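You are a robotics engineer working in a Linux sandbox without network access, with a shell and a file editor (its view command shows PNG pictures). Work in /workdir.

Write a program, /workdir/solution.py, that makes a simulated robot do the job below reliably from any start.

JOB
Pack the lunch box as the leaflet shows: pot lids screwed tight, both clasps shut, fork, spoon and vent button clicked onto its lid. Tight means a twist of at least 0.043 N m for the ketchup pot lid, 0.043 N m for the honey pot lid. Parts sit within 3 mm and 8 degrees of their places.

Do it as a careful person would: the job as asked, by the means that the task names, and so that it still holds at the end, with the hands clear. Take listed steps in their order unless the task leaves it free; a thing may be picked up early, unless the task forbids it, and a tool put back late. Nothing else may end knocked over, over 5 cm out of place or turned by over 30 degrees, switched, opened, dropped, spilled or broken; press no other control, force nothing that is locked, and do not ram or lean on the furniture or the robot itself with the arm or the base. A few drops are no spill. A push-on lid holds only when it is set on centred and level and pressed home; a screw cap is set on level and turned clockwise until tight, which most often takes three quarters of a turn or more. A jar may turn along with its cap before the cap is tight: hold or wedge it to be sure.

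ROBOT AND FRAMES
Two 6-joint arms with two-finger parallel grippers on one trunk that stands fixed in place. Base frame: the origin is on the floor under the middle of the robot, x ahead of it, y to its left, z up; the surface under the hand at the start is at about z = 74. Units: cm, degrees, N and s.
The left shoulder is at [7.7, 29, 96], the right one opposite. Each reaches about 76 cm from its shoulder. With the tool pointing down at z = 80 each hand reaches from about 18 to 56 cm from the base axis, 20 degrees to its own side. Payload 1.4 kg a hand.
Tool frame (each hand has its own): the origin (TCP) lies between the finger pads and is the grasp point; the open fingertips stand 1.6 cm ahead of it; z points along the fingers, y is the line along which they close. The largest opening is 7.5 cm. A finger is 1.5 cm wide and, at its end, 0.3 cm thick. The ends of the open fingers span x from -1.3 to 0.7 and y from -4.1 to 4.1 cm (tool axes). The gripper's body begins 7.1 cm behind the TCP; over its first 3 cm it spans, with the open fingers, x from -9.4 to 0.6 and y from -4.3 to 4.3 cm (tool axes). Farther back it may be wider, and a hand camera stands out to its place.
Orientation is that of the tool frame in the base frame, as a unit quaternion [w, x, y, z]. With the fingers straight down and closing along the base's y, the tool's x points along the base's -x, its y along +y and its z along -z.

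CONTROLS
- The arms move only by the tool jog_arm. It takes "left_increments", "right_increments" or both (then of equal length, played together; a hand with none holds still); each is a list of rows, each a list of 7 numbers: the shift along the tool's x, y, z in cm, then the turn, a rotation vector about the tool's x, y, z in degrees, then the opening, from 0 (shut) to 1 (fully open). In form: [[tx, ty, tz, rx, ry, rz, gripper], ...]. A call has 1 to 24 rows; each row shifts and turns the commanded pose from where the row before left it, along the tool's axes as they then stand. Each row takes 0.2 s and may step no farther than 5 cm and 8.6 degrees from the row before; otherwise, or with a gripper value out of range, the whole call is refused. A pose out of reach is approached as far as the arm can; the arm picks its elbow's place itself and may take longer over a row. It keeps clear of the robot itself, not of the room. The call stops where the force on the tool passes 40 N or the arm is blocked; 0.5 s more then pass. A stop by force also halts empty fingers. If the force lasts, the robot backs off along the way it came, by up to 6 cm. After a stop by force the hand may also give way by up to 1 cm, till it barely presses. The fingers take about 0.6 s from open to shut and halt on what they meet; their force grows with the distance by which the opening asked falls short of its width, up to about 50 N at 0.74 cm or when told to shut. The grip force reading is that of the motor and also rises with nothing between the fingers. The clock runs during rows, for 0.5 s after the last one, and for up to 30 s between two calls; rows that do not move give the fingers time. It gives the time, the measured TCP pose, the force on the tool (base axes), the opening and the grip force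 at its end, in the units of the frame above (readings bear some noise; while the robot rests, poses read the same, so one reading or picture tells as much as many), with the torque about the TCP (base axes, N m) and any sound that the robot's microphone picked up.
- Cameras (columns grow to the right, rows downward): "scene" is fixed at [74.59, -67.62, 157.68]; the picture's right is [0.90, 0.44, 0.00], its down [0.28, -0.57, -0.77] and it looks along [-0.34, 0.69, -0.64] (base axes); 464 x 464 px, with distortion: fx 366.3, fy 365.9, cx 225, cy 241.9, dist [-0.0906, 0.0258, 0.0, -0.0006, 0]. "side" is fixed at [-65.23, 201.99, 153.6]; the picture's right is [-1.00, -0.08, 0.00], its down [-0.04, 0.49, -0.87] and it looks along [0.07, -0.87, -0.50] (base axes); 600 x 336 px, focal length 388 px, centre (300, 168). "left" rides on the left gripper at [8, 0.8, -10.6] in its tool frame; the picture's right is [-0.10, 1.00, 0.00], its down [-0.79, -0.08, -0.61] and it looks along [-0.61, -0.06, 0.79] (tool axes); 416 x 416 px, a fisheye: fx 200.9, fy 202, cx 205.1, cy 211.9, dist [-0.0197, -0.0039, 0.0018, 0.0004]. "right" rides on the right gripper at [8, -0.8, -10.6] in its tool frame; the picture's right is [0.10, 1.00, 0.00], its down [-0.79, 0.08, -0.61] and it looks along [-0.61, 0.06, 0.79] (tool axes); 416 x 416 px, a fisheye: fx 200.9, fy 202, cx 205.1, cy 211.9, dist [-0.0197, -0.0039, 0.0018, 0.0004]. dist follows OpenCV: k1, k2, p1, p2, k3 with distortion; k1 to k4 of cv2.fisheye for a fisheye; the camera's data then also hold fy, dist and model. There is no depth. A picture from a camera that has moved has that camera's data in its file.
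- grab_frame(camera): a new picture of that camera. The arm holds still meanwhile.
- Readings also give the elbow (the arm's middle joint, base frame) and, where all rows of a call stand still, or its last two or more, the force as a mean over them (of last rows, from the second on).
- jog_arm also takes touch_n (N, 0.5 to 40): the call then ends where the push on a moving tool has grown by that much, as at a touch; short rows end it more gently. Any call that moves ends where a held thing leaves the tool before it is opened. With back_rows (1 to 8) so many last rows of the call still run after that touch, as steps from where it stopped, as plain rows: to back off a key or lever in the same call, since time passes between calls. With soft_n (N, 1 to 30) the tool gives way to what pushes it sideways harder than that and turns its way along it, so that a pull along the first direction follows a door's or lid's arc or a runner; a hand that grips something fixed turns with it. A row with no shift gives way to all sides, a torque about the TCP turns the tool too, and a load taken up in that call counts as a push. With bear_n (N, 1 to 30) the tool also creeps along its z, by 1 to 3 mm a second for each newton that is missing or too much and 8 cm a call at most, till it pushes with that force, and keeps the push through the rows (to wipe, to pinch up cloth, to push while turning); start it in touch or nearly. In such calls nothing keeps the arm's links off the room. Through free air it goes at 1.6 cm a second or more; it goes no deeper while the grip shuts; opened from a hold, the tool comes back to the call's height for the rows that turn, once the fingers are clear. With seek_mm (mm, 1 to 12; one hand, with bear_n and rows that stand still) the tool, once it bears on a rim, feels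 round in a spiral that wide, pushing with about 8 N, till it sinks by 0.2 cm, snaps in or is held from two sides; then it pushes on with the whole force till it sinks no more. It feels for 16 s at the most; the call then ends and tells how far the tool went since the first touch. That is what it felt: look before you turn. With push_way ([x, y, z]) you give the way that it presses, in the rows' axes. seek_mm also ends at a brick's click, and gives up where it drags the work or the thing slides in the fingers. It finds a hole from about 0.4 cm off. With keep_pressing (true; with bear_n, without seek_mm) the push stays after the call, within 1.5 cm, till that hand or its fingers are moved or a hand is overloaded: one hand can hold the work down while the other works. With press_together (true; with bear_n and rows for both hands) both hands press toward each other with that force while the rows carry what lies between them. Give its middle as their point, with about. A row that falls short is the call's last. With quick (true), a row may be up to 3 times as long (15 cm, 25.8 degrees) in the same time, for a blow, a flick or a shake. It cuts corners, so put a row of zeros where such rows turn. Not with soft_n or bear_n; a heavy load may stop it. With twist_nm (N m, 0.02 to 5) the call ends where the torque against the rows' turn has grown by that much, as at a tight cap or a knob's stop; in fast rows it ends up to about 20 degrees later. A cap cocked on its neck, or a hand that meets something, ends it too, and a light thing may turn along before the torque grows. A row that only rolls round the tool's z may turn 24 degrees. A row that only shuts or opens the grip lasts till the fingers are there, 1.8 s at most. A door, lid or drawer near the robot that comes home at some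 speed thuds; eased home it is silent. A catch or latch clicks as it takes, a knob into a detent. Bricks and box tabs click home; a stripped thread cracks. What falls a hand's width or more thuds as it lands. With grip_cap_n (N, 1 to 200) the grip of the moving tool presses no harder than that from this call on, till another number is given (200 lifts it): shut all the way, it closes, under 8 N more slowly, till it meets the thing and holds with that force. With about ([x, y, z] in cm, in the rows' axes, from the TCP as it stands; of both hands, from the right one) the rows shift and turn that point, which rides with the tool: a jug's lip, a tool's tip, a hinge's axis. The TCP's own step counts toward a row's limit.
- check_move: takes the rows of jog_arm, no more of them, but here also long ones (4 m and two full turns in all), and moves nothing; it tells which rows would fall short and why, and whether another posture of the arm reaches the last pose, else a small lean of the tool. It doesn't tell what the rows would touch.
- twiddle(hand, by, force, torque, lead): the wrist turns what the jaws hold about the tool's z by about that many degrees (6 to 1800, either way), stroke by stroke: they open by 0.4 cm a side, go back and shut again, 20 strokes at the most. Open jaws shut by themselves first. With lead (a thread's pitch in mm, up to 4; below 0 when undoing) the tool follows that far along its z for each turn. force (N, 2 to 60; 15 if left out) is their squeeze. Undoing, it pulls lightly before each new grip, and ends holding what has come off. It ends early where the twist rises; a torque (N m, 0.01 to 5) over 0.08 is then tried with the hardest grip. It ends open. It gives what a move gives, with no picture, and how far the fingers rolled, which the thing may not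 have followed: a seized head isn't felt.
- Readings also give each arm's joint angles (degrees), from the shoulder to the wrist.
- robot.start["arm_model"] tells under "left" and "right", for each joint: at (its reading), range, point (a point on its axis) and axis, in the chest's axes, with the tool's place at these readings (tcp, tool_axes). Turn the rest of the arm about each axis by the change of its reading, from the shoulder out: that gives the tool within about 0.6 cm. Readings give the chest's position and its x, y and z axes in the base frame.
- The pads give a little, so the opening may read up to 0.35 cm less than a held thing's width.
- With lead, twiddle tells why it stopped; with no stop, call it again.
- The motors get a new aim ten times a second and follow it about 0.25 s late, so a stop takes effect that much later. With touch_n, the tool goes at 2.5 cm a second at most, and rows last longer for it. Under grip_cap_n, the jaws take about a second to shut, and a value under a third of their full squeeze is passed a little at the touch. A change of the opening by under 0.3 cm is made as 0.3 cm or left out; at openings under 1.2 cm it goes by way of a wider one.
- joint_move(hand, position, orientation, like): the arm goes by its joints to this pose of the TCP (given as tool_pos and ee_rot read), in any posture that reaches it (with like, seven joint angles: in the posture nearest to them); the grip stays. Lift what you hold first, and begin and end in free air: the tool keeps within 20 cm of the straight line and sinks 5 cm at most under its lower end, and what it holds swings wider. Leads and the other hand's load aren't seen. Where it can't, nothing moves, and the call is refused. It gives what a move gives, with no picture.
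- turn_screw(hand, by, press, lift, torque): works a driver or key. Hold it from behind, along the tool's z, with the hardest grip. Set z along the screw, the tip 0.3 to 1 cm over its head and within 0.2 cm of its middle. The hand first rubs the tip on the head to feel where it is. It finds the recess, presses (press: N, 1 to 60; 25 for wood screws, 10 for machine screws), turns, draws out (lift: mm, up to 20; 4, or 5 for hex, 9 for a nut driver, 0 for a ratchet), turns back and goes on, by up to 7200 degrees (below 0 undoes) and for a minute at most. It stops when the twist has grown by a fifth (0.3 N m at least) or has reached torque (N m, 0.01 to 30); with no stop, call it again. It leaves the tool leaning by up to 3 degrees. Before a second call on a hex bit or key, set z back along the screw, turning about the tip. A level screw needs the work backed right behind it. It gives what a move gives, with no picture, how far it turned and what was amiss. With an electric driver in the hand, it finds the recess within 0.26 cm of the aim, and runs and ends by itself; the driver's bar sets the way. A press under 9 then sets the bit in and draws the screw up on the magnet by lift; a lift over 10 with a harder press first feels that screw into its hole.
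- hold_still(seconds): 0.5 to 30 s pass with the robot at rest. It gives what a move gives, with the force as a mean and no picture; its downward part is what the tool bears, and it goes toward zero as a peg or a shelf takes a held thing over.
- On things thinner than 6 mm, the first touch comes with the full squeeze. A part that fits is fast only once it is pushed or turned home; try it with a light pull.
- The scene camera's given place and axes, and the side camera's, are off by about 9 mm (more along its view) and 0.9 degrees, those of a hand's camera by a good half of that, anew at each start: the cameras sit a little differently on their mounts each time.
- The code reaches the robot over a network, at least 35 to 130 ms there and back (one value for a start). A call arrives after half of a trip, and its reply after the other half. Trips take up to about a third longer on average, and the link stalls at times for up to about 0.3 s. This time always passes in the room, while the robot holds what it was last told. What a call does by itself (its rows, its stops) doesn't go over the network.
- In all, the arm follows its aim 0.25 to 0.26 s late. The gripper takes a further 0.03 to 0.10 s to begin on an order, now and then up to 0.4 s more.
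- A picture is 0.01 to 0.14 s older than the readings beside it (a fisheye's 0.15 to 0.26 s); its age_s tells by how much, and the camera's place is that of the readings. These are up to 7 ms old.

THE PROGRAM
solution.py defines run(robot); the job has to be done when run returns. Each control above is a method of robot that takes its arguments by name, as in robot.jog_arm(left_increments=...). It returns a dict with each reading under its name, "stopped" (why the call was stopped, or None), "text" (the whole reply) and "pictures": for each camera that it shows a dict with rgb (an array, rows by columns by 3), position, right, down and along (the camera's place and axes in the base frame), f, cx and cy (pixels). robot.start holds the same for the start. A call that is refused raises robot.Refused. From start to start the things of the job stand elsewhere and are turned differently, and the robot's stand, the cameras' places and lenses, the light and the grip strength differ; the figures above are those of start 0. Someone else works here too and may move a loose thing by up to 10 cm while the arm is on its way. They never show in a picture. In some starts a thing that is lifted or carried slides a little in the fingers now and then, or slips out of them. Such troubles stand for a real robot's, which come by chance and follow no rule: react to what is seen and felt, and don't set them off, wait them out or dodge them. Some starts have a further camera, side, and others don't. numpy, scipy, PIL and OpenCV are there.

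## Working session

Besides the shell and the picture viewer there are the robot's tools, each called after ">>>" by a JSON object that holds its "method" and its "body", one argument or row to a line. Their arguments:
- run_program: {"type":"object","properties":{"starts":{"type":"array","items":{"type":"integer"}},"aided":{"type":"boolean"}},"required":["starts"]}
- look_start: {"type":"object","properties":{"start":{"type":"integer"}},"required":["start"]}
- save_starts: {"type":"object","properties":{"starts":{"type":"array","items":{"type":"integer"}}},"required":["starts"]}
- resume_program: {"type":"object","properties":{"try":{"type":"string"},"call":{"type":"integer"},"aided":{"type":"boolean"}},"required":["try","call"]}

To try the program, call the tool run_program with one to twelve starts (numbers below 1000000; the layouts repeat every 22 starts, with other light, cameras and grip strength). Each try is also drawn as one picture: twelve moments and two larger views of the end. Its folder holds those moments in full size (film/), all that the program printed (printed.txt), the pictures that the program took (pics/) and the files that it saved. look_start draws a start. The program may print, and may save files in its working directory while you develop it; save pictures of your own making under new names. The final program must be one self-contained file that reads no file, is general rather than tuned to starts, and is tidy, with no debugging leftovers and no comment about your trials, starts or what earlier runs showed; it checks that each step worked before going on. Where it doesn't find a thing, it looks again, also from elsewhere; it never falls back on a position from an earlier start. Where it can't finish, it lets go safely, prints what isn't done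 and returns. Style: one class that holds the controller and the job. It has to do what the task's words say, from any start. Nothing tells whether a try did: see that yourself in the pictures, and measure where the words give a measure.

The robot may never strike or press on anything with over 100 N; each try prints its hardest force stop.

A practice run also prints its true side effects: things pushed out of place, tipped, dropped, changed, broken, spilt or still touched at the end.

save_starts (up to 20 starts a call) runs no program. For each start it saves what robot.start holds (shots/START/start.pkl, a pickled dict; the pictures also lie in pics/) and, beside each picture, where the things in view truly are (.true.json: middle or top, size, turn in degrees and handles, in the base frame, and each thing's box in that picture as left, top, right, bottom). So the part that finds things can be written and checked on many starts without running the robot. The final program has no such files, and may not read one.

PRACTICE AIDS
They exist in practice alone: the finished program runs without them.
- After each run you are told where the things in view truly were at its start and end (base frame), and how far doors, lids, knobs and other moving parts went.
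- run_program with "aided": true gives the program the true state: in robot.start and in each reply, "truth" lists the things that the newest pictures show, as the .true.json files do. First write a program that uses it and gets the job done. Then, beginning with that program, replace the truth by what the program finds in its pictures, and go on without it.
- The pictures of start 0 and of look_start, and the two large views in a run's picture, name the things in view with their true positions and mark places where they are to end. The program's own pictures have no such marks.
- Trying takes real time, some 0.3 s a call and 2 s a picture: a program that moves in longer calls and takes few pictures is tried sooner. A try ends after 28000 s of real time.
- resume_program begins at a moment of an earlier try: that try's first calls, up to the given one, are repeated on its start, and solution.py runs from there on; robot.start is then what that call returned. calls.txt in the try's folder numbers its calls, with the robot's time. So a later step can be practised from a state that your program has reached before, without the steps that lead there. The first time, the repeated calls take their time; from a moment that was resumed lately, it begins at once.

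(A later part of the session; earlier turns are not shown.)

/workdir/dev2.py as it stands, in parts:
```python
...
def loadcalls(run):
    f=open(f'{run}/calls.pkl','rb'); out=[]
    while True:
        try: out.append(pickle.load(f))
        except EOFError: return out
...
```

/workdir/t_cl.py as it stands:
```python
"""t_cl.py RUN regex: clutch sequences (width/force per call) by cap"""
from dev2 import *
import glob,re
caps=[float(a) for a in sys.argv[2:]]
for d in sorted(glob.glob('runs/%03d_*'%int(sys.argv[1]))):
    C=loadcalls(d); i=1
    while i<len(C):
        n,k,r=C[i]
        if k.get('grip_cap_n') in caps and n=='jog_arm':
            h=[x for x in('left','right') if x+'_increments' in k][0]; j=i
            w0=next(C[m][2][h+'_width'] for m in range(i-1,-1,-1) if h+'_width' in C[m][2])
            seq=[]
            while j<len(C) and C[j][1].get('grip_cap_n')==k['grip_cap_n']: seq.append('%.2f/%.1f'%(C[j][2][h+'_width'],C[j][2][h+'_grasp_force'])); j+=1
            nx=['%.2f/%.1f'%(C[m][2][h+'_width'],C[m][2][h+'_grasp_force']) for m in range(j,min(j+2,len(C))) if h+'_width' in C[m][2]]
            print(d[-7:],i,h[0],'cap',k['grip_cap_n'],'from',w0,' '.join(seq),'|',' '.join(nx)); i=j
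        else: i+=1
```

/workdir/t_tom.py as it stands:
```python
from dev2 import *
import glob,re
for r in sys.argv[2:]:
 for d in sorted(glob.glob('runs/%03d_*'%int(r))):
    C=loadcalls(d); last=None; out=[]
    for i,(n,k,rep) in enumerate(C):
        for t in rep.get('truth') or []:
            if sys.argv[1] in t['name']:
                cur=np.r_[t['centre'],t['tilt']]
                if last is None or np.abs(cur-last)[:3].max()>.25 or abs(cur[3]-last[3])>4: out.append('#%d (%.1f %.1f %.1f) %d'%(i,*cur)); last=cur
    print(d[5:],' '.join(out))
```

```bash
cd /workdir; cat src/c_parts.py; cat src/e_see.py src/f_views.py
```

```text
# ---------------------------------------------------------------- the gripper

CAMERA_AT = np.array([8.0, 0.8, -10.6])
MOUNT_SPREAD = np.array([0.4, 0.4, 0.5, 0.3, 0.3, 0.3])
POSE_NOISE = np.array([0.04, 0.04, 0.04, 0.12, 0.12, 0.12])
WIDEST, TIP = 7.5, 1.6
FINGER_TIP = [(0.65, 0, TIP), (0.65, 0.27, TIP), (-0.38, 0, TIP), (-0.38, 0.15, TIP)]
FINGER_KINK = [(0.65, 0, -1.04), (0.65, 0.72, -1.04), (-1.2, 0, 0.93), (-1.2, 0.15, 0.93)]
FINGER_ROOT = [(0.65, 0.28, -5), (0.65, 2.34, -5), (-6.35, 0.28, -5), (-6.35, 0.5, -5)]
FINGER_BASE = [(x, y, z) for x in (0.9, -8) for y in (0.2, 3.1) for z in (-4.7, -7)]
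HAND_BALLS = np.array([(7.9, 0, -11.9, 1.9), (-3.2, 0, -5.85, 6.3), (-6.6, 0, -7.4, 6.2), (-2, 0, -0.3, 4.2),
                       (-2.6, 0, -20.2, 4.7)])  # middles and radii
PALM = solid(slab((10.4, 9.4, 10), (-4.2, 0, -11.3)), alike="dark")


def nominal_mount(hand):
    """The hand camera's pose in the tool frame, as built."""
    s = SIDE[hand]
    return pose(CAMERA_AT * (1, s, 1), rot((90 + 5.6 * s) * Z) @ rot(-37.75 * X))


@lru_cache(maxsize=200)
def gripper(width):
    parts = ((FINGER_TIP + FINGER_KINK, "dark"), (FINGER_KINK + FINGER_ROOT, "dark"), (FINGER_BASE, None))
    return [solid((np.array(points) + (0, width / 2 + 0.01, 0)) * (1, s, 1), colour, "dark")
            for s in (1, -1) for points, colour in parts] + [PALM]


@lru_cache(maxsize=200)
def gripper_points(width):
    """Points on the fingers' backs, the hand's body and its camera."""
    z = np.linspace(TIP, -5, 15)
    thickness, back = np.interp(z, (-5, -1.04, TIP), (2.34, 0.72, 0.27)), np.interp(z, (-5, 0.93, TIP), (-7.2, -1.2, -0.38))
    finger = np.concatenate([np.c_[x, side * thickness, z] for side, count in ((1, 5), (0, 2))
                             for x in np.linspace(back, 0.65, count)] + [np.array(FINGER_BASE) * (1, 0.8, 1)])
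    finger += (0, width / 2, 0)
    body = [(x, y, -7.1) for x in np.linspace(-9.4, 0.6, 5) for y in np.linspace(-4.5, 4.5, 5)]
    camera = [(x, y, z) for x, z in ((6, -10), (8, -9.3), (10.8, -10.2)) for y in (-2.5, 0, 2.5)]
    return np.concatenate([finger, finger * (1, -1, 1), body, camera])


def pinching(point, axes):
    """The tool pose whose fingertips close on a point, the lowest of them level with it."""
    low = (np.array(FINGER_TIP + FINGER_KINK) @ axes.T)[:, 2].min()
    middle = axes @ (-0.1, 0, 1.1)
    return pose(np.subtract(point, (*middle[:2], low)), axes)


# ---------------------------------------------------------------- the lunch box and its parts
# Each part's origin lies under its middle and its x runs lengthwise; the box's x points to the rings.

TABLE, MAT, MAT_SIZE = 74.0, 74.8, np.array([73.6, 34.1])
FLOOR, RIB_TOP = 0.4, 4.3  # the latter over the floor
HINGE, CLASP_OPEN, CLASP_SHUT = np.array([12.15, 0, 3.94]), -6.0, 90.0
LID_TOP = 1.1


def block(colour, size, corner=0.0, edge=0.0, at=(0, 0, 0), alike=None):
    return solid(slab(size, np.add(at, size[2] / 2 * Z), corner, edge), colour, alike)


def disc(colour, radius, height, edge, at=(0, 0, 0), alike=None, stretch=1.0):
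    rim = [(radius - edge * (1 - np.cos(a)), edge * (1 - np.sin(a))) for a in np.radians([0, 45, 90])]
    return solid(lathe(rim + [(r, height - z) for r, z in rim], at, stretch), colour, alike)


def pot(colour, alike=None):
    return [disc(colour, 2.02, 2.75, 0.1, alike=alike), disc(colour, 1.85, 0.9, 0.1, 2.47 * Z, alike)]


def cup(colour):
    return [solid(lathe([(2.19, 0), (2.82, 2.56), (2.8, 2.6)]), colour)]


def fork_head(start, end, half, thickness, at):
    neck = [(x, s * y, z) for x, y in ((start, 0.48), (3.2, half), (3.4, half))
            for s in (1, -1) for z in (0, thickness)]
    return [solid(np.add(neck, at), "orange")] + [
        block("orange", (end - 3.2, 0.42, thickness), at=np.add(at, (end / 2 + 1.6, k * (half - 0.21), 0)))
        for k in (-1, 0, 1)]


def clasp_frame(end, angle):
    """The frame of the clasp at one end of the box (1 or -1), raised by this angle."""
    return pose(turn=(90 - 90 * end) * Z) @ pose(HINGE, -angle * Y)


@lru_cache(maxsize=200)
def clasp(end, angle):
    return [solid(carry(clasp_frame(end, angle), slab(size, at)), "orange")
            for size, at in (((2.97, 5.92, 0.32), (1.4, 0, 0)), ((0.32, 5.92, 1.16), (2.73, 0, 0.42)))]


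def prism(size, corner=0.0, at=(0, 0), wall=None):
    """An upright obstacle; with a wall's thickness it is hollow."""
    return Record(size=np.array(size), corner=corner, at=np.array([*at, 0]), wall=wall)


def kind(size, period, bodies, width, tips, squeeze, alongs=(0,), prisms=None):
    """A kind of part.  It looks the same after a turn by `period` (0 if round).  It is held over `width`
    at one of the places `alongs`, with the fingertips `tips` above its foot and a force of `squeeze` at most."""
    corner = size[0] / 2 if period == 0 else min(size[1] / 2, 0.6)
    return Record(size=np.array(size), corner=corner, period=period, bodies=bodies, colour=bodies[0].colour, width=width,
                  tips=tips, squeeze=squeeze, alongs=alongs, prisms=prisms or [prism(size, corner)])


ROBOT_FRONT = 16.8  # of the beam that carries the arms
ROBOT_BODY = block(None, (30, 82, 6), at=(ROBOT_FRONT - 15, 0, 80.2))
BOX_SHELL = solid(np.r_[slab((23.5, 14.97, 1), 5.1 * Z, 0.87, 0.08), slab((23.19, 14.66, 2), Z, 0.87, 0.33)], "teal")
BOX_LUGS = [block(None, (0.9, 8.2, 1.0), at=(12.1 * end, 0, 3.45)) for end in (1, -1)]
BOX_WALLS = [block(None, size, at=np.multiply(at, side)) for side in (1, -1)
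             for size, at in (((23.3, 0.3, 5.6), (0, 7.33, 0)), ((0.3, 14.8, 5.6), (11.6, 0, 0)))]
BOX_RIBS = [block(None, (1.15, 0.6, 4.7), at=(x, y, 0)) for x in (-3.9, 3.9) for y in (-6.9, 6.9)]
LID_BODIES = [
    block("green", (23.7, 15.2, 0.06), 1.0, at=(LID_TOP - 0.06) * Z),
    block("teal", (7.95, 1.31, 2.1), 0.3, 0.3, 0.75 * Z),
    disc("teal", 0.385, 0.72, 0.03, (-8.03, 0, LID_TOP)),
    disc("purple", 1.365, 0.02, 0.005, (3.62, -4.425, LID_TOP), stretch=1.525),
    *fork_head(1.4, 5.85, 1.1, 0.02, (0, 4.425, LID_TOP)),
    *[block("teal", (0.76, 0.3, 0.58), 0.06, 0.06, (x, y + side, LID_TOP))
      for x in (-4.71, 0.71) for y in (-4.425, 4.425) for side in (-0.873, 0.873)]]
LID_PLATE = block("green", (23.7, 15.2, 0.6), 1.0, at=(LID_TOP - 0.6) * Z)
BUTTON_BODIES = [solid(lathe([(1.08, 1.12), (1.04, 1.25), (0.92, 1.32)]), "white"),
                 solid(lathe([(1.04, 0), (1.06, 1.2)]), "white", "shade")]
TOMATO = solid(lathe([(1.47 * np.sin(a), 1.39 * (1 - np.cos(a))) for a in np.radians(np.arange(7.5, 180, 15))]), "red")

BOX_PRISMS = [prism((23.2, 14.67, 5.6), 0.72, wall=0.3), prism((23, 14.5, FLOOR)),
              *[prism((3.4, 8.2, 4.8), at=(13.45 * end, 0)) for end in (1, -1)],
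              *[prism((1.15, 0.6, 4.7), at=(x, y)) for x in (-3.9, 3.9) for y in (-6.9, 6.9)]]
LID_PRISMS = [prism((23.7, 15.2, LID_TOP), 1.0), prism((7.95, 1.31, 2.85)), prism((0.8, 0.8, 1.8), 0.4, (-8.03, 0)),
              *[prism((0.76, 2.05, 1.7), at=(x, y)) for x in (-4.71, 0.71) for y in (-4.425, 4.425)]]
CUP_PRISMS = [prism((5.2, 5.2, 2.6), 2.6, wall=0.42)]

KINDS = {
    "box": kind((29.5, 15.0, 5.6), 360, [BOX_SHELL], 0.7, 3.2, 30, (0, -7.8, 7.8), BOX_PRISMS),
    "rack": kind((10.4, 6.6, 1.7), 180, [block(None, (10.2, 6.2, 1.6))], 0, 0, 0),
    "divider": kind((14.2, 0.4, 4.5), 180, [block("green", (14.2, 0.4, 4.5))], 0.4, 2.4, 30, (0, -2, 2)),
    "ice pack": kind((12.5, 4.2, 1.4), 180, [block("blue", (12.5, 4.15, 1.42), 0.5, 0.45)], 4.2, 0.6, 20,
                     (0, -1.5, 1.5, -3.5, 3.5)),
    "bread": kind((9.7, 3.5, 1.65), 180, [block("yellow", (9.6, 3.48, 1.65), 0.7, 0.3)], 3.5, 0.3, 1.5),
    "purple cup": kind((5.6, 5.6, 2.6), 0, cup("purple"), 5.6, 2.0, 5, prisms=CUP_PRISMS),
    "pink cup": kind((5.6, 5.6, 2.6), 0, cup("pink"), 5.6, 2.0, 5, prisms=CUP_PRISMS),
    "cheese": kind((3.4, 3.4, 2.0), 0, [disc("cream", 1.68, 2.0, 0.42, alike="yellow")], 3.35, 1.2, 1.5),
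    "tomato": kind((3.0, 3.0, 2.8), 0, [TOMATO], 2.9, 1.2, 1),
    "honey pot": kind((4.1, 4.1, 3.4), 0, pot("amber", "yellow"), 4.05, 1.6, 15),
    "ketchup pot": kind((4.1, 4.1, 3.4), 0, pot("red"), 4.05, 1.6, 15),
    "honey pot lid": kind((4.3, 4.3, 1.2), 0, [disc("yellow", 2.14, 1.2, 0.08)], 4.3, 0.45, 24),
    "ketchup pot lid": kind((4.3, 4.3, 1.2), 0, [disc("red", 2.14, 1.2, 0.08)], 4.3, 0.45, 24),
    "box lid": kind((23.7, 15.2, 2.85), 360, LID_BODIES, 1.3, 1.45, 45, (0, -2, 2), LID_PRISMS),
    "vent button": kind((2.2, 2.2, 1.3), 0, BUTTON_BODIES, 2.1, 0.3, 30),
    "spoon": kind((11.4, 2.6, 1.1), 360, [block("purple", (7.35, 1.2, 1.12), 0.25, 0.25, -2.02 * X),
                                          disc("purple", 1.31, 0.28, 0.03, (3.64, 0, 0.03), stretch=1.56)],
                  1.2, 0.25, 35, (-2.05,)),
    "fork": kind((11.4, 2.1, 1.1), 360, [block("orange", (7.35, 1.22, 1.12), 0.25, 0.25, -2.02 * X),
                                         *fork_head(1.45, 5.65, 1.04, 0.25, 0.03 * Z)], 1.2, 0.25, 35, (-2.05,))}


def squashed(name, opening):
    """A kind's bodies as they look between the fingers; those that are held gently are the ones that give."""
    part = KINDS[name]
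    if part.squeeze > 10:
        return part.bodies
    share = min((opening + 0.12) / part.width, 1)
    return [solid(body.points * (1, share, 1), body.colour, body.alike) for body in part.bodies]


def thing(name, T, rating=0.0):
    """A thing on the table.  Once it has been put in the box, `packed` is its pose there and `fault` how badly
    it sits; `refused` lists the holds of it that the robot does not allow."""
    return Record(name=name, T=T, rating=rating, packed=None, fault=np.inf, puts=0, step=None, refused=[])


def step(name, at, way, turn=0, drop=0.0, care=1.0, on=None):
    """A step of the leaflet: a part's place in the box, the way it is put there, how far over the place
    the fingers have to let go, and the part that it is centred on."""
    return Record(name=name, place=pose(at, turn * Z), way=way, drop=drop, care=care, on=on)


LID_FOOT = 5.15
STEPS = [step("divider", (-3.9, 0, FLOOR), "slot", 90, care=2),
         step("divider", (3.9, 0, FLOOR), "slot", 90, care=2),
         step("ice pack", (-7.8, 0, FLOOR), "dangle", 90, drop=0.5),
         step("bread", (-7.8, 0, FLOOR + 1.42), "lay", 90),
         step("bread", (-7.8, 0, FLOOR + 3.04), "lay", 90),
         step("purple cup", (0, -3.6, FLOOR), "lay"),
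         step("pink cup", (0, 3.6, FLOOR), "lay"),
         step("cheese", (0, -3.6, FLOOR + 0.4), "dangle", drop=0.9, on="purple cup"),
         step("tomato", (0, 3.6, FLOOR + 0.4), "dangle", drop=0.3, on="pink cup"),
         step("honey pot", (7.8, -3.6, FLOOR), "seat", care=1.5),
         step("ketchup pot", (7.8, 3.6, FLOOR), "seat", care=1.5),
         step("honey pot lid", (7.8, -3.6, FLOOR + 2.5), "screw", care=2, on="honey pot"),
         step("ketchup pot lid", (7.8, 3.6, FLOOR + 2.5), "screw", care=2, on="ketchup pot"),
         step("box lid", (0, 0, LID_FOOT), "cover", care=2),
         step("vent button", (-8.03, 0, LID_FOOT + LID_TOP), "click", care=2),
         step("spoon", (0.05, -4.425, LID_FOOT + LID_TOP), "click", care=2),
         step("fork", (0.05, 4.425, LID_FOOT + LID_TOP), "click", care=2)]
TURN_STEP, HOVER, THREAD = 15, 5.0, 0.3
DITHER = 0.09 * np.array([(0, 0, 0), (0, 0, 0), (1, 1, 0), (-1, -1, 0), (1, -1, 0), (-1, 1, 0)])
PARKING, HANDING_OVER, HOPELESS = 2.5, 3.5, 100  # what one more move, or a part left out, costs in planning


@lru_cache(maxsize=None)
def holds(name):
    """The ways to hold a kind: grips (tool poses in the part's frame) with their awkwardness, the turns
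    that leave the part looking the same, and the tool pose for each grip under each turn.
    Grips that are not square to the part serve only to fetch it nearer."""
    part = KINDS[name]
    frames = [(pose((along, 0, 0), flip * Z), abs(along - part.alongs[0]) / 2)
              for along in part.alongs for flip in ((0, 180) if part.period == 360 else (0,))]
    if name == "box":
        frames = [(moved(T, side * 7.33 * Y), cost) for T, cost in frames for side in (1, -1)]
    middle = pose((part.tips + 0.3) * Z)
    slants = [(roll, skew) for skew in ((0, 30, -30) if part.period and part.size[0] < 13 else (0,))
              for roll in ((0,) if name in ("box", "divider") else (0, 13, -13))]
    grips, costs, skews, square = zip(*[
        (T @ middle @ pose(turn=skew * Z) @ pose(turn=roll * X) @ inv(middle)
         @ pinching(part.tips * Z, tool_axes(0, pitch)),
         cost + (pitch / (20 if pitch > 0 else 12)) ** 2 + abs(roll) / 4 + abs(skew) / 4, skew, roll == skew == 0)
        for roll, skew in slants for T, cost in frames
        for pitch in range(21 if skew else 0 if roll else -21, 36, 7)])
    turns = np.array([pose(turn=angle * Z) for angle in range(0, 360, part.period or TURN_STEP)])
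    tools = turns @ np.array(grips)[:, None]
    spans = part.width / np.cos(np.radians(skews)) + 1.5 * np.abs(np.tan(np.radians(skews)))
    hands = np.array([gripper_points(round(span + 0.2, 1)) for span in spans])
    return Record(grips=grips, costs=np.array(costs), skews=skews, spans=spans, square=np.array(square),
                  turns=turns, tools=tools, points=carry_all(tools, hands[:, None]).astype(np.float32))


def berth(tools):
    """How far the hand stays from the space that the robot keeps free round its beam and its shoulders."""
    ahead, across, height = np.moveaxis(carry_all(tools, HAND_BALLS[:, :3]), -1, 0)
    beam = np.stack([ahead - 16.5, np.abs(across) - 43.3, height - 85.5], -1)
    shoulder = np.stack([np.hypot(ahead - 6, np.abs(across) - 30) - 5.5, height - 103], -1)
    return (np.minimum(norm(np.maximum(beam, 0)), norm(np.maximum(shoulder, 0))) - HAND_BALLS[:, 3]).min(-1)


def own_body(view):
    """What the robot itself hides in a view."""
    return [(body, view.tool) for body in gripper(round(view.width, 1))] + [(ROBOT_BODY, np.eye(4))]


def footprint(name):
    """Points that, each widened by the kind's corner, cover its footprint."""
    half = KINDS[name].size[:2] / 2 - KINDS[name].corner
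    return np.array([(x, y, 0) for x in np.linspace(-half[0], half[0], int(half[0] + 1.9))
                     for y in np.linspace(-half[1], half[1], int(half[1] + 1.9))])


def carry_all(poses, points):
    return points @ np.swapaxes(poses[..., :3, :3], -1, -2) + poses[..., None, :3, 3]


def rounded_distance(points, size, corner):
    """How far points lie outside a rounded rectangle about the origin; below zero inside it."""
    beyond = np.abs(points[..., :2]) - np.asarray(size)[:2] / 2 + corner
    return norm(np.maximum(beyond, 0)) + np.minimum(beyond.max(-1), 0) - corner


def beside(name, points):
    """How far points in a part's own frame lie beside its footprint."""
    if name == "mat":
        return rounded_distance(points, MAT_SIZE, 1.0)
    return rounded_distance(points, KINDS[name].size, KINDS[name].corner)


@lru_cache(maxsize=None)
def sole(name):
    """Points of the face that a kind stands on."""
    grid = np.mgrid[-12:12.1:0.25, -8:8.1:0.25, :1].reshape(3, -1).T
    inside = -beside(name, grid) - {"purple cup": 0.6, "pink cup": 0.6, "tomato": 1.2}.get(name, 0.1)
    return grid[(inside >= 0) & (inside < 0.3) | (inside >= 0) & (grid % 1 == 0).all(1)]


def candidates(name, votes, angles):
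    """Yields the poses at which a map shows a footprint with nothing around it, the best first."""
    half = int(norm((MAT_SIZE if name == "mat" else KINDS[name].size)[:2]) / 2 / MAP_CELL) + 7
    grid = (np.indices((2 * half + 1,) * 2).transpose(1, 2, 0) - half) * MAP_CELL
    best, headings = np.zeros(MAP_SHAPE, np.float32), np.zeros(MAP_SHAPE)
    for angle in angles:
        away = beside(name, grid @ rot(angle * Z)[:2, :2])
        inside, band = (away < 0) & (away > -2), (away > 0.2) & (away < 1.4)
        score = cv2.filter2D(votes, -1, np.float32(inside / inside.sum() - band / band.sum()))
        headings[score > best], best = angle, np.maximum(best, score)
    while best.max() > 0.12:
        cell = np.unravel_index(np.argmax(best), MAP_SHAPE)
        yield pose((*cell_places(cell), MAT), headings[cell] * Z)
        cv2.circle(best, tuple(map(int, cell[::-1])), 10, 0, -1)


def overlaps(part, name, T):
    """Whether a thing of this kind at T would lie where the part does."""
    return min(beside(part.name, (inv(part.T) @ T)[:3, 3]), beside(name, (inv(T) @ part.T)[:3, 3])) < 0.5


def spacing(name, poses, things):
    """How far a kind's footprint stays from all the things, at one or many poses."""
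    points = carry_all(poses, footprint(name))
    return np.min([beside(other, carry(inv(T), points)).min(-1) for other, T in things], 0) - KINDS[name].corner
    # ------------------------------------------------------------ seeing

    def look(self, arm):
        picture = self.robot.grab_frame(camera=arm.hand)["pictures"][arm.hand]
        view = make_view(picture, np.eye(4), arm.gains)
        view.held = arm.held and (arm.held.name, arm.held.in_hand)
        view.arm, view.q, view.way, view.width = arm, arm.q.copy(), arm.way.copy(), arm.width
        return self.placed(view)

    def placed(self, view):
        """Gives a view its camera's pose, by the present calibration."""
        view.tool = true_tool(view.arm.hand, view.q, view.way, self.errors(view.arm))
        view.T = view.tool @ view.arm.mount
        view.blockers = own_body(view)
        if view.held:
            view.blockers += [(body, view.tool @ view.held[1]) for body in KINDS[view.held[0]].bodies]
        return view

    def fit_mount(self, arm, views):
        """Finds how the camera sits on the hand from where it sees the fingers."""
        built = nominal_mount(arm.hand)
        lever = shifted_origin(-built[:3, 3])
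        sights = [(Record(**{**vars(view), "T": built, "blockers": []}), gripper(round(view.width, 1)))
                  for view in views]
        found = fit(sights, np.eye(4), lever @ np.diag(MOUNT_SPREAD ** 2) @ lever.T, (16, 10, 6, 4, 3, 2, 2))
        arm.mount = inv(found.T) @ built
        return found

    def box_doubt(self, view):
        """How the unknowns shift the box in a view, and how far off it may therefore be seen."""
        lever = shifted_origin(self.box.T[:3, 3] - view.tool[:3, 3])
        slope = np.zeros((6, len(self.doubt)))
        slope[:, view.arm.slots] = -lever @ error_slopes(view.arm.hand, view.q, view.way)
        slope[:, -6:] = np.eye(6)
        return slope, slope @ self.doubt @ slope.T + lever @ np.diag(POSE_NOISE ** 2) @ lever.T

    def learn(self, view, found):
        """Lets a fit of the box improve both the arm's calibration and the box's pose."""
        slope, spread = self.box_doubt(view)
        gain = self.doubt @ slope.T @ np.linalg.inv(spread)
        step = gain @ gap(found.T, self.box.T)
        self.doubt -= gain @ (spread - found.cov) @ gain.T
        self.state += step[:-6]
        self.box.T = nudged(self.box.T, step[-6:])
    def over(self, arm, point, turn=0.0, pitch=0.0):
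        """Tool axes above a point, turned and pitched from the way the arm reaches out to it."""
        return tool_axes(np.degrees(np.arctan2(point[1] - 30 * SIDE[arm.hand], point[0] - 6)) + turn, pitch)

    def within_reach(self, arm, T, elbow=26):
        """T, drawn back toward the shoulder as far as the arm needs."""
        inward = unit(np.r_[(6, 30 * SIDE[arm.hand]) - T[:2, 3], 0])
        for back in np.arange(0, 40, 1.0):
            q = self.joints(arm, moved(T, back * inward), 2)
            if q is not None and q[2] > elbow:
                return moved(T, back * inward)
        raise RuntimeError("a place is out of reach")

    def vantage(self, arm, point, distance, turn=0.0, pitch=10.0):
        """A tool pose from which the camera sees the point clear of the fingers."""
        axes = self.over(arm, point, turn, pitch)
        return self.within_reach(arm, pose(point - axes @ (CAMERA_AT + distance * unit(Z - 0.25 * X)), axes), 45)

    def home(self, arm):
        return pose((25, 38 * SIDE[arm.hand], 99), tool_axes(0, 0))

    def retire(self, arm):
        if not arm.home:
            self.travel(arm, self.home(arm))
            arm.home = True

    def use(self, arm):
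        """Clears the table of the other arm."""
        self.retire(self.arms[arm is self.arms[0]])
        arm.home = False
```

```bash
cd /workdir; cat ll.py; python3 t_cl.py 52 1; python3 ll.py 52_5 385 430 | cut -c1-220
```

```text
"""ll.py RUN_START a b [regex]: log lines between calls"""
import sys,re
d=sys.argv[1]; d='%03d_start%s'%(int(d.split('_')[0]),d.split('_')[1]); a,b=int(sys.argv[2]),int(sys.argv[3])
for l in open(f'/workdir/runs/{d}/log.txt'):
    m=re.match(r'#(\d+)',l)
    if m and a<=int(m[1])<=b and (re.search(sys.argv[4],l) if len(sys.argv)>4 else 'again' not in l): print(re.sub(r'np.float32\((\d+\.\d\d)\d*\)',r'\1',l.rstrip())[:170])
_start0 129 r cap 1 from 4.72 2.87/0.8 2.87/1.1 | 2.87/1.4 0.00/22.1
_start0 443 l cap 1 from 4.72 2.94/0.9 2.94/0.3 2.94/0.4 | 2.94/0.5 2.94/0.5
_start1 573 r cap 1 from 4.75 2.96/0.9 2.47/5.0 2.47/5.3 | 2.47/4.9 2.47/5.1
_start3 437 r cap 1 from 4.77 2.91/1.7 2.89/1.6 | 2.89/1.4 2.89/1.5
_start4 140 r cap 1 from 4.56 2.76/4.9 2.79/5.2 | 2.79/5.0 2.79/5.2
_start4 446 r cap 1 from 4.77 2.91/2.0 2.88/2.0 | 2.88/2.1 2.88/2.0
_start6 424 r cap 1 from 4.7 2.92/1.5 2.66/5.4 2.66/5.8 | 2.66/6.0 2.66/6.1
_start7 128 r cap 1 from 4.62 2.78/3.3 2.78/3.4 | 2.78/3.4 2.78/2.8
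_start7 436 r cap 1 from 4.76 2.78/7.2 2.74/3.8 | 2.74/4.7 2.74/4.4
_start8 412 r cap 1 from 4.72 2.80/9.5 2.64/4.6 2.64/4.9 | 2.64/5.4 2.64/5.5
#391 laid [-.00 -.05 -.00 .64 .10 -.14]
#393 inspect bread [0.03 -.02 .02 .03 .07 -.11] 0.95 0.26 (0.74, 223.47)
#393 lies [0.03 -.02 .02 .03 .07 -.11] [-7.80 -.08 1.80 -180.0 .00] [-7.80 -.08 3.40 179.0 .00]
#397 inspect bread [-.04 -.08 .10 1.08 .99 -.43] 0.97 0.41 (0.73, 217.82)
#397 inspect bread [-.04 -.08 .10 1.08 .99 -.43] 0.97 0.41 (np.float32(1.0), np.float32(207.0))
#397 END bread 0.45 [-.03 -.09 .10 1.08 .99 -.43] [-7.80 -.08 1.80 -180.0 .00] [-7.80 -.08 3.40 179.0 .00]
#397 SAVED purple cup
#398 PLAN purple cup right 1.47 7.00 1.50
#400 locate purple cup [0.04 -.03 .09 -.28 -.03 -4.16] 0.11 0.92 0.33
#404 down [0.18 -.03 .06 -.24 -.21 -.29]
#407 picked [0.20 -.08 .03 -.17 -.29 -.49] 4.62 6.70
#411 measure purple cup [0.05 .02 .06 -.32 .12 .41] 0.94 0.34
#415 laid [-.05 -.00 .10 -.22 -.32 .37]
#417 inspect purple cup [-.02 -.04 .01 -.06 .08 1.23] 0.34 0.57 (0.95, 278.46)
#417 TROUBLE the purple cup is not in its place inspect:1683 < lay:1977 < put:1903 < pack:1888 < attempt:2204
```

```bash
cd /workdir; cat t_x.py; cat vv.py; python3 ll.py 52_5 417 520 | cut -c1-220; python3 t_x.py 052_start5 412 428 right; python3 ll.py 52_1 565 600; python3 t_tom.py tomato 52 | grep -i start1 | head
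```

```text
from dev2 import *
C=loadcalls('runs/'+sys.argv[1]); h=sys.argv[4]
for i,(n,k,r) in enumerate(C):
    if int(sys.argv[2])<=i<=int(sys.argv[3]):
        print(i,n[:4],[(len(b) if hasattr(b,'__len__') else b) for a,b in k.items()],r.get(h+'_tool_pos'),np.delete(r.get(h+'_joint angles',[0]*3),2), r.get(h+'_width'),r.get(h+'_grasp_force'),r.get(h+'_wrist_force'),(r.get('stopped') or '')[:50])
"""vv.py RUN n.. : views noted at these call numbers, with the models drawn"""
from dev2 import *
run=sys.argv[1]; want=[int(a) for a in sys.argv[2:] if a.isdigit()]; Z_=[float(a[1:]) for a in sys.argv[2:] if a[0]=='z']; f=open(f'runs/{run}/views.pkl','rb'); ims=[]
while True:
    try: d=pickle.load(f)
    except EOFError: break
    if d['n'] not in want: continue
    d['pic']['rgb']=cv2.imdecode(d['pic']['rgb'],1); v=make_view(d['pic'],d['T'],d['gains']); v.blockers=[(b,d['tool']) for b in gripper(round(d['width'],1))]
    it=[(KINDS[d['part'][0]].bodies,d['part'][1])] if d['part'] else []
    if Z_: im=zoom(v,carry(d['part'][1],.5*Z),Z_[0],items=it if 'raw' not in sys.argv else [],n=400)
    else: im=cv2.resize(draw(v,it+[([BOX_SHELL],d['things'][0][1])],2),(500,500),interpolation=cv2.INTER_AREA)
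    ims.append(label(im,d['line'][:28]))
sheet(ims,min(len(ims),4 if Z_ else 3))
#417 inspect purple cup [-.02 -.04 .01 -.06 .08 1.23] 0.34 0.57 (0.95, 278.46)
#417 TROUBLE the purple cup is not in its place inspect:1683 < lay:1977 < put:1903 < pack:1888 < attempt:2204
#467 nobox (0.01, 6.64)
#467 nobox (0.04, 16.19)
#467 nobox (0.27, 99.14)
#515 nobox (0.05, 18.07)
#515 nobox (0.25, 79.13)
#515 nobox (0.27, 96.46)
412 jog_ [7] [48.05, -12.44, 79.06] [23.4 57.8 61.5 57.5 91.9 -0.4] 4.62 6.0 [1.5, 0.3, 1.6] 
413 jog_ [2] [48.12, -12.51, 78.95] [23.3 57.8 61.8 57.1 91.9 -0.4] 4.62 6.7 [2.6, 1.0, 0.6] 
414 jog_ [2] [48.01, -12.38, 78.95] [23.3 57.8 61.7 57.3 91.4 -0.4] 4.62 6.6 [0.2, 0.4, -0.4] 
415 jog_ [2] [47.86, -12.4, 78.76] [23.4 57.9 62.2 57.1 91.5 -0.5] 4.62 6.1 [-7.4, -3.6, 0.5] 
416 jog_ [3] [47.9, -12.49, 78.84] [23.3 57.8 62.1 57.2 91.4 -0.4] 6.03 0.1 [0.5, 0.4, 0.8] 
417 grab [5] None [0 0] None None None 
418 jog_ [3] [47.9, -12.48, 78.84] [23.3 57.8 62.1 57.2 91.4 -0.4] 6.03 0.0 [0.1, -0.5, -0.1] 
419 jog_ [3] [47.94, -12.47, 78.88] [23.2 57.8 62.  57.2 91.3 -0.4] 6.18 0.1 [-1.1, 0.4, -0.9] 
420 jog_ [200, 9] [47.77, -12.55, 83.99] [23.2 54.7 56.  66.8 91.2 -0.4] 6.18 0.1 [-0.9, -0.5, -6.3] 
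421 jog_ [16] [23.93, -38.13, 98.59] [-18.7  -3.7 107.9  80.1  91.8 -19. ] 6.18 0.0 [0.3, 0.2, -5.5] 
422 jog_ [7] [23.94, -38.13, 98.6] [-18.7  -3.7 107.8  80.2  91.8 -19. ] 6.18 0.0 [0.8, 1.4, -5.1] 
423 grab [4] None [0 0] None None None 
424 jog_ [18] [23.95, -38.14, 98.62] [-18.7  -3.7 107.8  80.2  91.8 -19. ] 6.18 0.1 [-0.3, 0.6, -6.7] 
425 grab [4] None [0 0] None None None 
426 jog_ [9] [23.96, -38.15, 98.64] [-18.7  -3.8 107.8  80.2  91.8 -19. ] 6.18 0.0 [0.6, 1.8, -5.8] 
427 grab [4] None [0 0] None None None 
428 jog_ [10] [23.95, -38.14, 98.63] [-18.8  -3.8 107.7  80.2  91.8 -19. ] 6.18 0.1 [0.7, 0.5, -5.3] 
#567 locate tomato [-.01 -.00 -.09 .02 .00 .49] 0.01 1.00 0.22
#572 down [0.08 .10 .06 -.05 -.19 .33]
#575 picked [0.18 .13 .11 .00 -.33 .33] 2.47 5.30
#578 measure tomato [-.10 .03 -.04 -.09 -.04 .17] 0.92 0.44
#584 hangs [0.05 -.01 -.06 -.27 -.39 .16]
#584 put [0.05 -.01 .24 -.27 -.39 .16] 66.40 0
#589 inspect tomato [0.05 .04 -.03 -.89 .13 -.10] 0.71 0.45 (0.98, 243.23)
#589 inspect tomato [0.05 .04 -.03 -.89 .13 -.10] 0.71 0.45 (0.99, 369.76)
#589 END tomato 0.49 [0.09 .07 -.03 -.89 .13 -.10] [-.01 3.59 .80 71.0 .00]
#589 SAVED honey pot
#589 PLAN honey pot right 0.53 0.00 1.50
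#592 locate honey pot [-.01 -.04 -.21 -.12 .10 -3.02] 0.08 0.81 0.43
#599 down [0.02 -.01 -.26 .05 -.06 -.05]
#600 picked [0.03 -.00 -.27 .06 -.06 -.05] 4.01 13.50
052_start1 #0 (44.1 -28.4 76.2) 0 #576 (44.0 -28.3 80.0) 1 #577 (46.9 -7.6 83.7) 1 #579 (46.9 -7.4 77.9) 1 #582 (46.6 -7.7 77.5) 0 #583 (46.4 -7.8 77.2) 1
```

```bash
cd /workdir; python3 vv.py 052_start5 411 417 z200; ls runs/052_start5; ls runs/052_start5/film | head -20
```

```text
calls.pkl
calls.txt
film
film.png
log.txt
pics
printed.txt
solution.py
state_165.pkl
state_210.pkl
state_254.pkl
state_286.pkl
state_356.pkl
state_397.pkl
state_65.pkl
state_659.pkl
views.pkl
00_0s.png
01_37s.png
02_66s.png
03_112s.png
04_172s.png
05_245s.png
06_311s.png
07_428s.png
08_529s.png
09_734s.png
10_861s.png
11_981s.png
```

View /workdir/v/a.png

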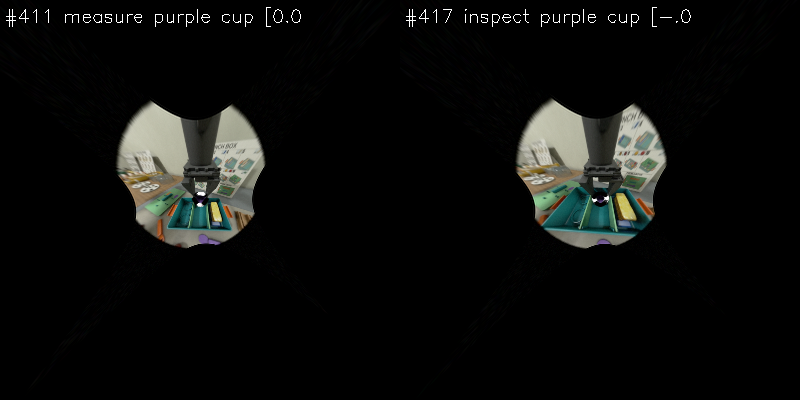

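```bash
cd /workdir; python3 vv.py 052_start5 411 417 z7; cp v/a.png v/b.png;  python3 vv.py 052_start5 411 417 z7 raw; python3 -c "
import cv2,numpy as np
cv2.imwrite('v/a.png',np.vstack([cv2.imread('v/b.png'),cv2.imread('v/a.png')]))"
```

```text
(no output)
```

View /workdir/v/a.png

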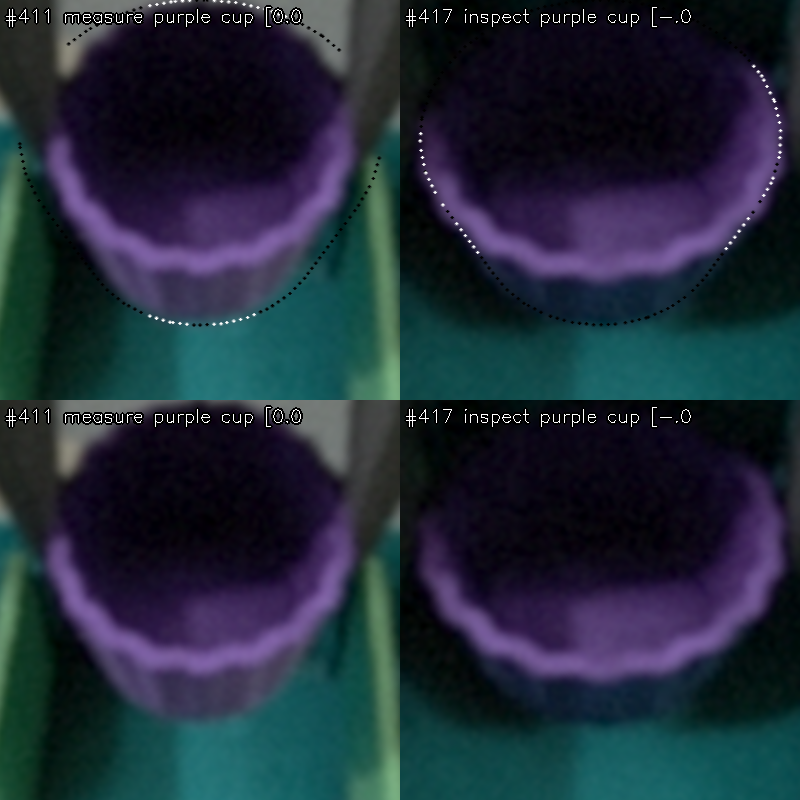

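```bash
cd /workdir; cat ex/g4.py; cat t_cl.py; python3 - <<'E'
from dev2 import *
C=loadcalls('runs/052_start1')
for i in (572,573,574,575):
    n,k,r=C[i]; print(i,{a:(b if a[-1]!='s' else [x[6] for x in b]) for a,b in k.items()}); print(r['clock'], r['text'][:400].replace('\n',' | '))
E
ls runs | grep -E '^05[01]' | head -30; ls runs/051_start*/ | head -20
```

```text
@guarded
def run(p):
    QUIET[0]=True; S=int(os.getcwd().split('start')[-1])
    p.attempt(p.survey)
    for name,w,n in (('tomato',2.92,24),('cheese',3.3,8),('bread',3.5,8)):
        part=p.named(name)[0]; ways=holds(name)
        plan=p.approach(part,np.zeros((2,len(ways.grips),1))); arm=plan.arm; wide=arm.opening
        goal=part.T@ways.tools[plan.grip,plan.take]
        p.poise(arm,goal,TIP*Z,.15,.35,by=[moved(goal,2*Z)]); p.sink(arm,goal,TIP*Z,4); o=[]
        def rd(): return '%.2f/%.1f%s'%(arm.width,p.reply[arm.hand+'_grasp_force'],'L' if p.reply['stopped'] else '')
        for k in range(n):
            p.grip(arm,w+.2,3,grip_cap_n=1)
            if S%2: arm.opening=0
            else: arm.opening=w-.14
            p.send((arm,[arm.q]),rest=4,alarms=0,grip_cap_n=1); a=rd()
            p.send((arm,[arm.q]),rest=2,alarms=0,grip_cap_n=1); b=rd()
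            o.append(a if a[:4]==b[:4] and 'L' not in b else a+'>'+b)
            p.grip(arm,w+.6,2)
        print(name,'shut' if S%2 else 'step',' '.join(o))
        p.grip(arm,wide); p.rise(arm,MAT+8)
"""t_cl.py RUN regex: clutch sequences (width/force per call) by cap"""
from dev2 import *
import glob,re
caps=[float(a) for a in sys.argv[2:]]
for d in sorted(glob.glob('runs/%03d_*'%int(sys.argv[1]))):
    C=loadcalls(d); i=1
    while i<len(C):
        n,k,r=C[i]
        if k.get('grip_cap_n') in caps and n=='jog_arm':
            h=[x for x in('left','right') if x+'_increments' in k][0]; j=i
            w0=next(C[m][2][h+'_width'] for m in range(i-1,-1,-1) if h+'_width' in C[m][2])
            seq=[]
            while j<len(C) and C[j][1].get('grip_cap_n')==k['grip_cap_n']: seq.append('%.2f/%.1f'%(C[j][2][h+'_width'],C[j][2][h+'_grasp_force'])); j+=1
            nx=['%.2f/%.1f'%(C[m][2][h+'_width'],C[m][2][h+'_grasp_force']) for m in range(j,min(j+2,len(C))) if h+'_width' in C[m][2]]
            print(d[-7:],i,h[0],'cap',k['grip_cap_n'],'from',w0,' '.join(seq),'|',' '.join(nx)); i=j
        else: i+=1
572 {'right_increments': [0.6333333333333333, 0.6333333333333333]}
913.9 clock: 913.9 | left_tool_pos: [26.42, 38.2, 98.34] | left_ee_rot: [0.021, 0.013, 0.999, 0.022] | left_wrist_force: [-1.5, -0.3, -2.5] | left_torque: [-0.06, -0.06, -0.05] | left_width: 3.63 | left_grasp_force: 0.1 | left_joint angles: [-17.0, -5.2, 0.0, 108.5, 73.7, 91.6, -18.6] | left_elbow: [5.6, 29.89, 122.3] | right_tool_pos: [43.96, -28.19, 77.45] | right_ee_rot: [0.056, -0.04, 0.998, -0.004] | right_wrist_force: 
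573 {'grip_cap_n': 1, 'right_increments': [0.0, 0.0, 0.0, 0.0, 0.0]}
915.4 clock: 915.4 | left_tool_pos: [26.43, 38.23, 98.35] | left_ee_rot: [0.021, 0.013, 0.999, 0.022] | left_wrist_force: [-2.5, -0.8, -0.5] | left_mean force: [-2.32, -1.47, -1.47] | left_torque: [-0.01, -0.03, 0.01] | left_width: 3.63 | left_grasp_force: 0.1 | left_joint angles: [-17.0, -5.2, 0.0, 108.5, 73.7, 91.6, -18.6] | left_elbow: [5.6, 29.89, 122.3] | right_tool_pos: [43.99, -28.2, 77.47] | right_ee_rot: [0.056, -0.
574 {'grip_cap_n': 1, 'right_increments': [0.0, 0.0, 0.0, 0.0, 0.0]}
917.5 clock: 917.5 | left_tool_pos: [26.43, 38.23, 98.35] | left_ee_rot: [0.021, 0.012, 0.999, 0.022] | left_wrist_force: [-1.2, -1.9, -2.3] | left_mean force: [-2.3, -1.25, -1.47] | left_torque: [-0.02, -0.04, -0.03] | left_width: 3.63 | left_grasp_force: 0.1 | left_joint angles: [-17.0, -5.2, 0.0, 108.4, 73.7, 91.6, -18.6] | left_elbow: [5.6, 29.89, 122.3] | right_tool_pos: [44.04, -28.2, 77.48] | right_ee_rot: [0.057, -0.
575 {'grip_cap_n': 1, 'right_increments': [0.0, 0.0, 0.0, 0.0, 0.0]}
919.1 clock: 919.1 | left_tool_pos: [26.43, 38.24, 98.35] | left_ee_rot: [0.021, 0.012, 0.999, 0.022] | left_wrist_force: [-3.0, -1.3, -1.4] | left_mean force: [-2.36, -1.35, -1.25] | left_torque: [-0.06, -0.04, -0.05] | left_width: 3.63 | left_grasp_force: 0.1 | left_joint angles: [-17.1, -5.2, 0.0, 108.4, 73.7, 91.6, -18.6] | left_elbow: [5.6, 29.89, 122.3] | right_tool_pos: [44.07, -28.16, 77.5] | right_ee_rot: [0.057, -0
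050_start14
050_start15
050_start16
050_start17
050_start18
050_start19
050_start20
050_start21
051_start16
051_start17
051_start18
051_start19
runs/051_start16/:
calls.pkl
calls.txt
film
film.png
log.txt
pics
printed.txt
solution.py
views.pkl

runs/051_start17/:
calls.pkl
calls.txt
film
film.png
log.txt
pics
printed.txt
solution.py
```

```bash
cd /workdir; for s in 16 17 18 19; do echo == $s; cut -c1-900 runs/051_start$s/printed.txt | head -8; done; python3 t_cl.py 50 1; python3 - <<'E'
from dev2 import *
C=loadcalls('runs/052_start1')
for i in (573,574,575):
    n,k,r=C[i]; print(i,r['text'][-330:].replace('\n',' | '))
E
```

```text
== 16
tomato step 2.84/2.0 2.73/5.6 2.79/2.6L 2.77/3.6 2.81/2.4 2.74/0.1 2.63/0.1>2.86/0.1 2.74/0.1 2.56/0.1 2.76/0.0 2.76/0.1 2.81/3.4>2.56/0.1 2.73/0.1>2.86/0.1 2.72/0.1 2.60/0.0 2.60/0.1 2.70/0.0 2.70/0.0 2.70/0.1 2.80/0.1 2.80/0.1 2.80/0.1 2.70/0.0 2.70/0.0
cheese step 3.11/6.3 3.11/6.6 3.09/9.4 3.15/3.1 3.18/1.8 3.15/3.1 3.09/8.3 3.22/0.8
bread step 3.33/1.2 3.35/1.0 3.37/0.7L 3.30/1.8 3.42/0.3 3.33/1.3 3.44/1.0 3.36/0.7L
== 17
tomato shut 2.62/5.1 2.66/3.2 2.66/4.5 2.76/0.7 2.77/1.4 2.71/1.5 2.67/3.7 2.71/2.4 2.75/1.3 2.76/0.8 2.77/0.9 2.77/1.1>2.44/17.1 2.59/1.2>2.61/0.6 2.55/2.1 2.48/1.5 2.44/2.5 2.48/2.0 2.42/3.1 2.44/1.7 2.40/1.6 2.17/4.5 2.15/2.4 0.90/0.1>0.00/39.0 0.79/0.1>0.12/5.4
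cheese shut 3.12/5.0 3.18/2.1 3.13/5.4 3.18/2.4 3.19/1.7 3.23/0.5 3.13/5.0 3.13/5.2
bread shut 3.34/2.1 3.10/4.6 3.24/2.8 3.08/4.1 3.46/1.1 3.48/1.2 3.51/0.6 3.17/2.9
== 18
tomato step 2.77/4.1L 2.75/4.7 2.81/3.3 2.79/4.4L 2.82/2.7 2.86/1.6 2.89/1.7 2.75/4.2L 2.81/2.2>2.82/3.1 2.81/0.6L 2.70/0.0 2.70/0.0 2.58/0.0 2.79/0.0 2.69/0.1 2.69/0.2 2.69/0.1 2.60/0.0>2.86/0.1 2.69/0.0 2.69/0.0 2.69/0.1 2.69/0.1 2.58/0.1>2.87/0.1 2.79/0.0
cheese step 3.16/4.4 3.15/5.9 3.20/1.9 3.16/4.6 3.15/4.8 3.15/5.2 3.20/2.3 3.16/4.8
bread step 3.38/0.9 3.38/0.6 3.32/1.2 3.33/0.8 3.33/1.8 3.18/1.3L>3.20/1.9 3.20/1.6 3.32/1.1
== 19
tomato shut 2.93/1.8 2.81/4.6 2.81/4.6 2.81/4.8 2.93/0.3 2.81/4.1 2.81/4.1 2.81/4.5 2.81/5.2 2.77/5.2 2.77/5.0 2.77/5.3 2.77/4.1 2.85/2.9 2.81/4.0 2.81/4.0 2.81/4.2 2.85/2.9 2.70/4.3 2.77/2.5 2.81/2.1 2.70/4.9 2.77/3.2 2.62/4.4
cheese shut 3.12/4.2 3.15/2.0 3.12/3.9 3.08/5.5 3.15/2.6 3.15/0.7 3.15/3.0 3.08/5.0
bread shut 3.27/2.0 3.53/0.4 3.34/1.3 3.19/3.0 3.19/2.7 3.19/2.4 3.12/3.8 3.53/0.7
start14 110 r cap 1 from 4.72 2.86/2.6 2.86/1.7 | 2.86/1.9 2.86/1.9
start14 660 r cap 1 from 4.7 2.83/1.3 2.81/2.1 | 2.81/2.0 2.81/1.3
start16 427 r cap 1 from 4.76 2.91/2.7 2.90/2.0 | 2.90/1.9 2.90/1.4
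start17 420 r cap 1 from 4.79 2.92/2.0 2.91/1.3 | 2.91/1.3 2.91/1.8
start18 166 r cap 1 from 4.71 2.92/0.8 2.92/0.0 2.92/0.8 | 2.92/1.0 2.92/0.5
start18 618 r cap 1 from 4.78 2.98/0.3 2.77/5.2 2.77/4.6 | 2.77/5.5 2.75/4.3
start19 221 r cap 1 from 4.1 2.58/8.9 2.36/16.7 2.43/5.2 | 2.43/5.2 2.43/4.9
start19 548 l cap 1 from 4.14 2.70/2.2 2.70/2.2 | 2.70/1.8 2.70/1.9
start21 406 r cap 1 from 4.21 2.77/2.7 2.77/2.7 | 2.77/2.5 2.77/2.9
573 ght_torque: [0.01, 0.0, 0.01] | right_width: 2.96 | right_grasp_force: 0.9 | right_joint angles: [3.1, 40.0, 0.0, 98.4, 35.1, 90.5, -1.4] | right_elbow: [25.0, -28.99, 116.19] | right joints allow a turn about the tool's z of: [120.0, -120.0] | chest position: [0.01, 0.0, 96.0] | chest axes: [[1.0, 0.0, 0.0], [0.0, 1.0, 0.0], [0.0, 0.0, 1.0]]
574 ght_torque: [-0.01, 0.0, 0.0] | right_width: 2.47 | right_grasp_force: 5.0 | right_joint angles: [3.1, 40.0, 0.0, 98.4, 35.1, 90.5, -1.4] | right_elbow: [25.0, -28.99, 116.19] | right joints allow a turn about the tool's z of: [120.0, -120.0] | chest position: [0.01, 0.0, 96.0] | chest axes: [[1.0, 0.0, 0.0], [0.0, 1.0, 0.0], [0.0, 0.0, 1.0]]
575 _torque: [-0.01, -0.03, 0.01] | right_width: 2.47 | right_grasp_force: 5.3 | right_joint angles: [3.1, 40.1, 0.0, 98.3, 35.1, 90.5, -1.4] | right_elbow: [25.0, -28.99, 116.19] | right joints allow a turn about the tool's z of: [120.0, -120.0] | chest position: [0.01, 0.0, 96.0] | chest axes: [[1.0, 0.0, 0.0], [0.0, 1.0, 0.0], [0.0, 0.0, 1.0]]
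```

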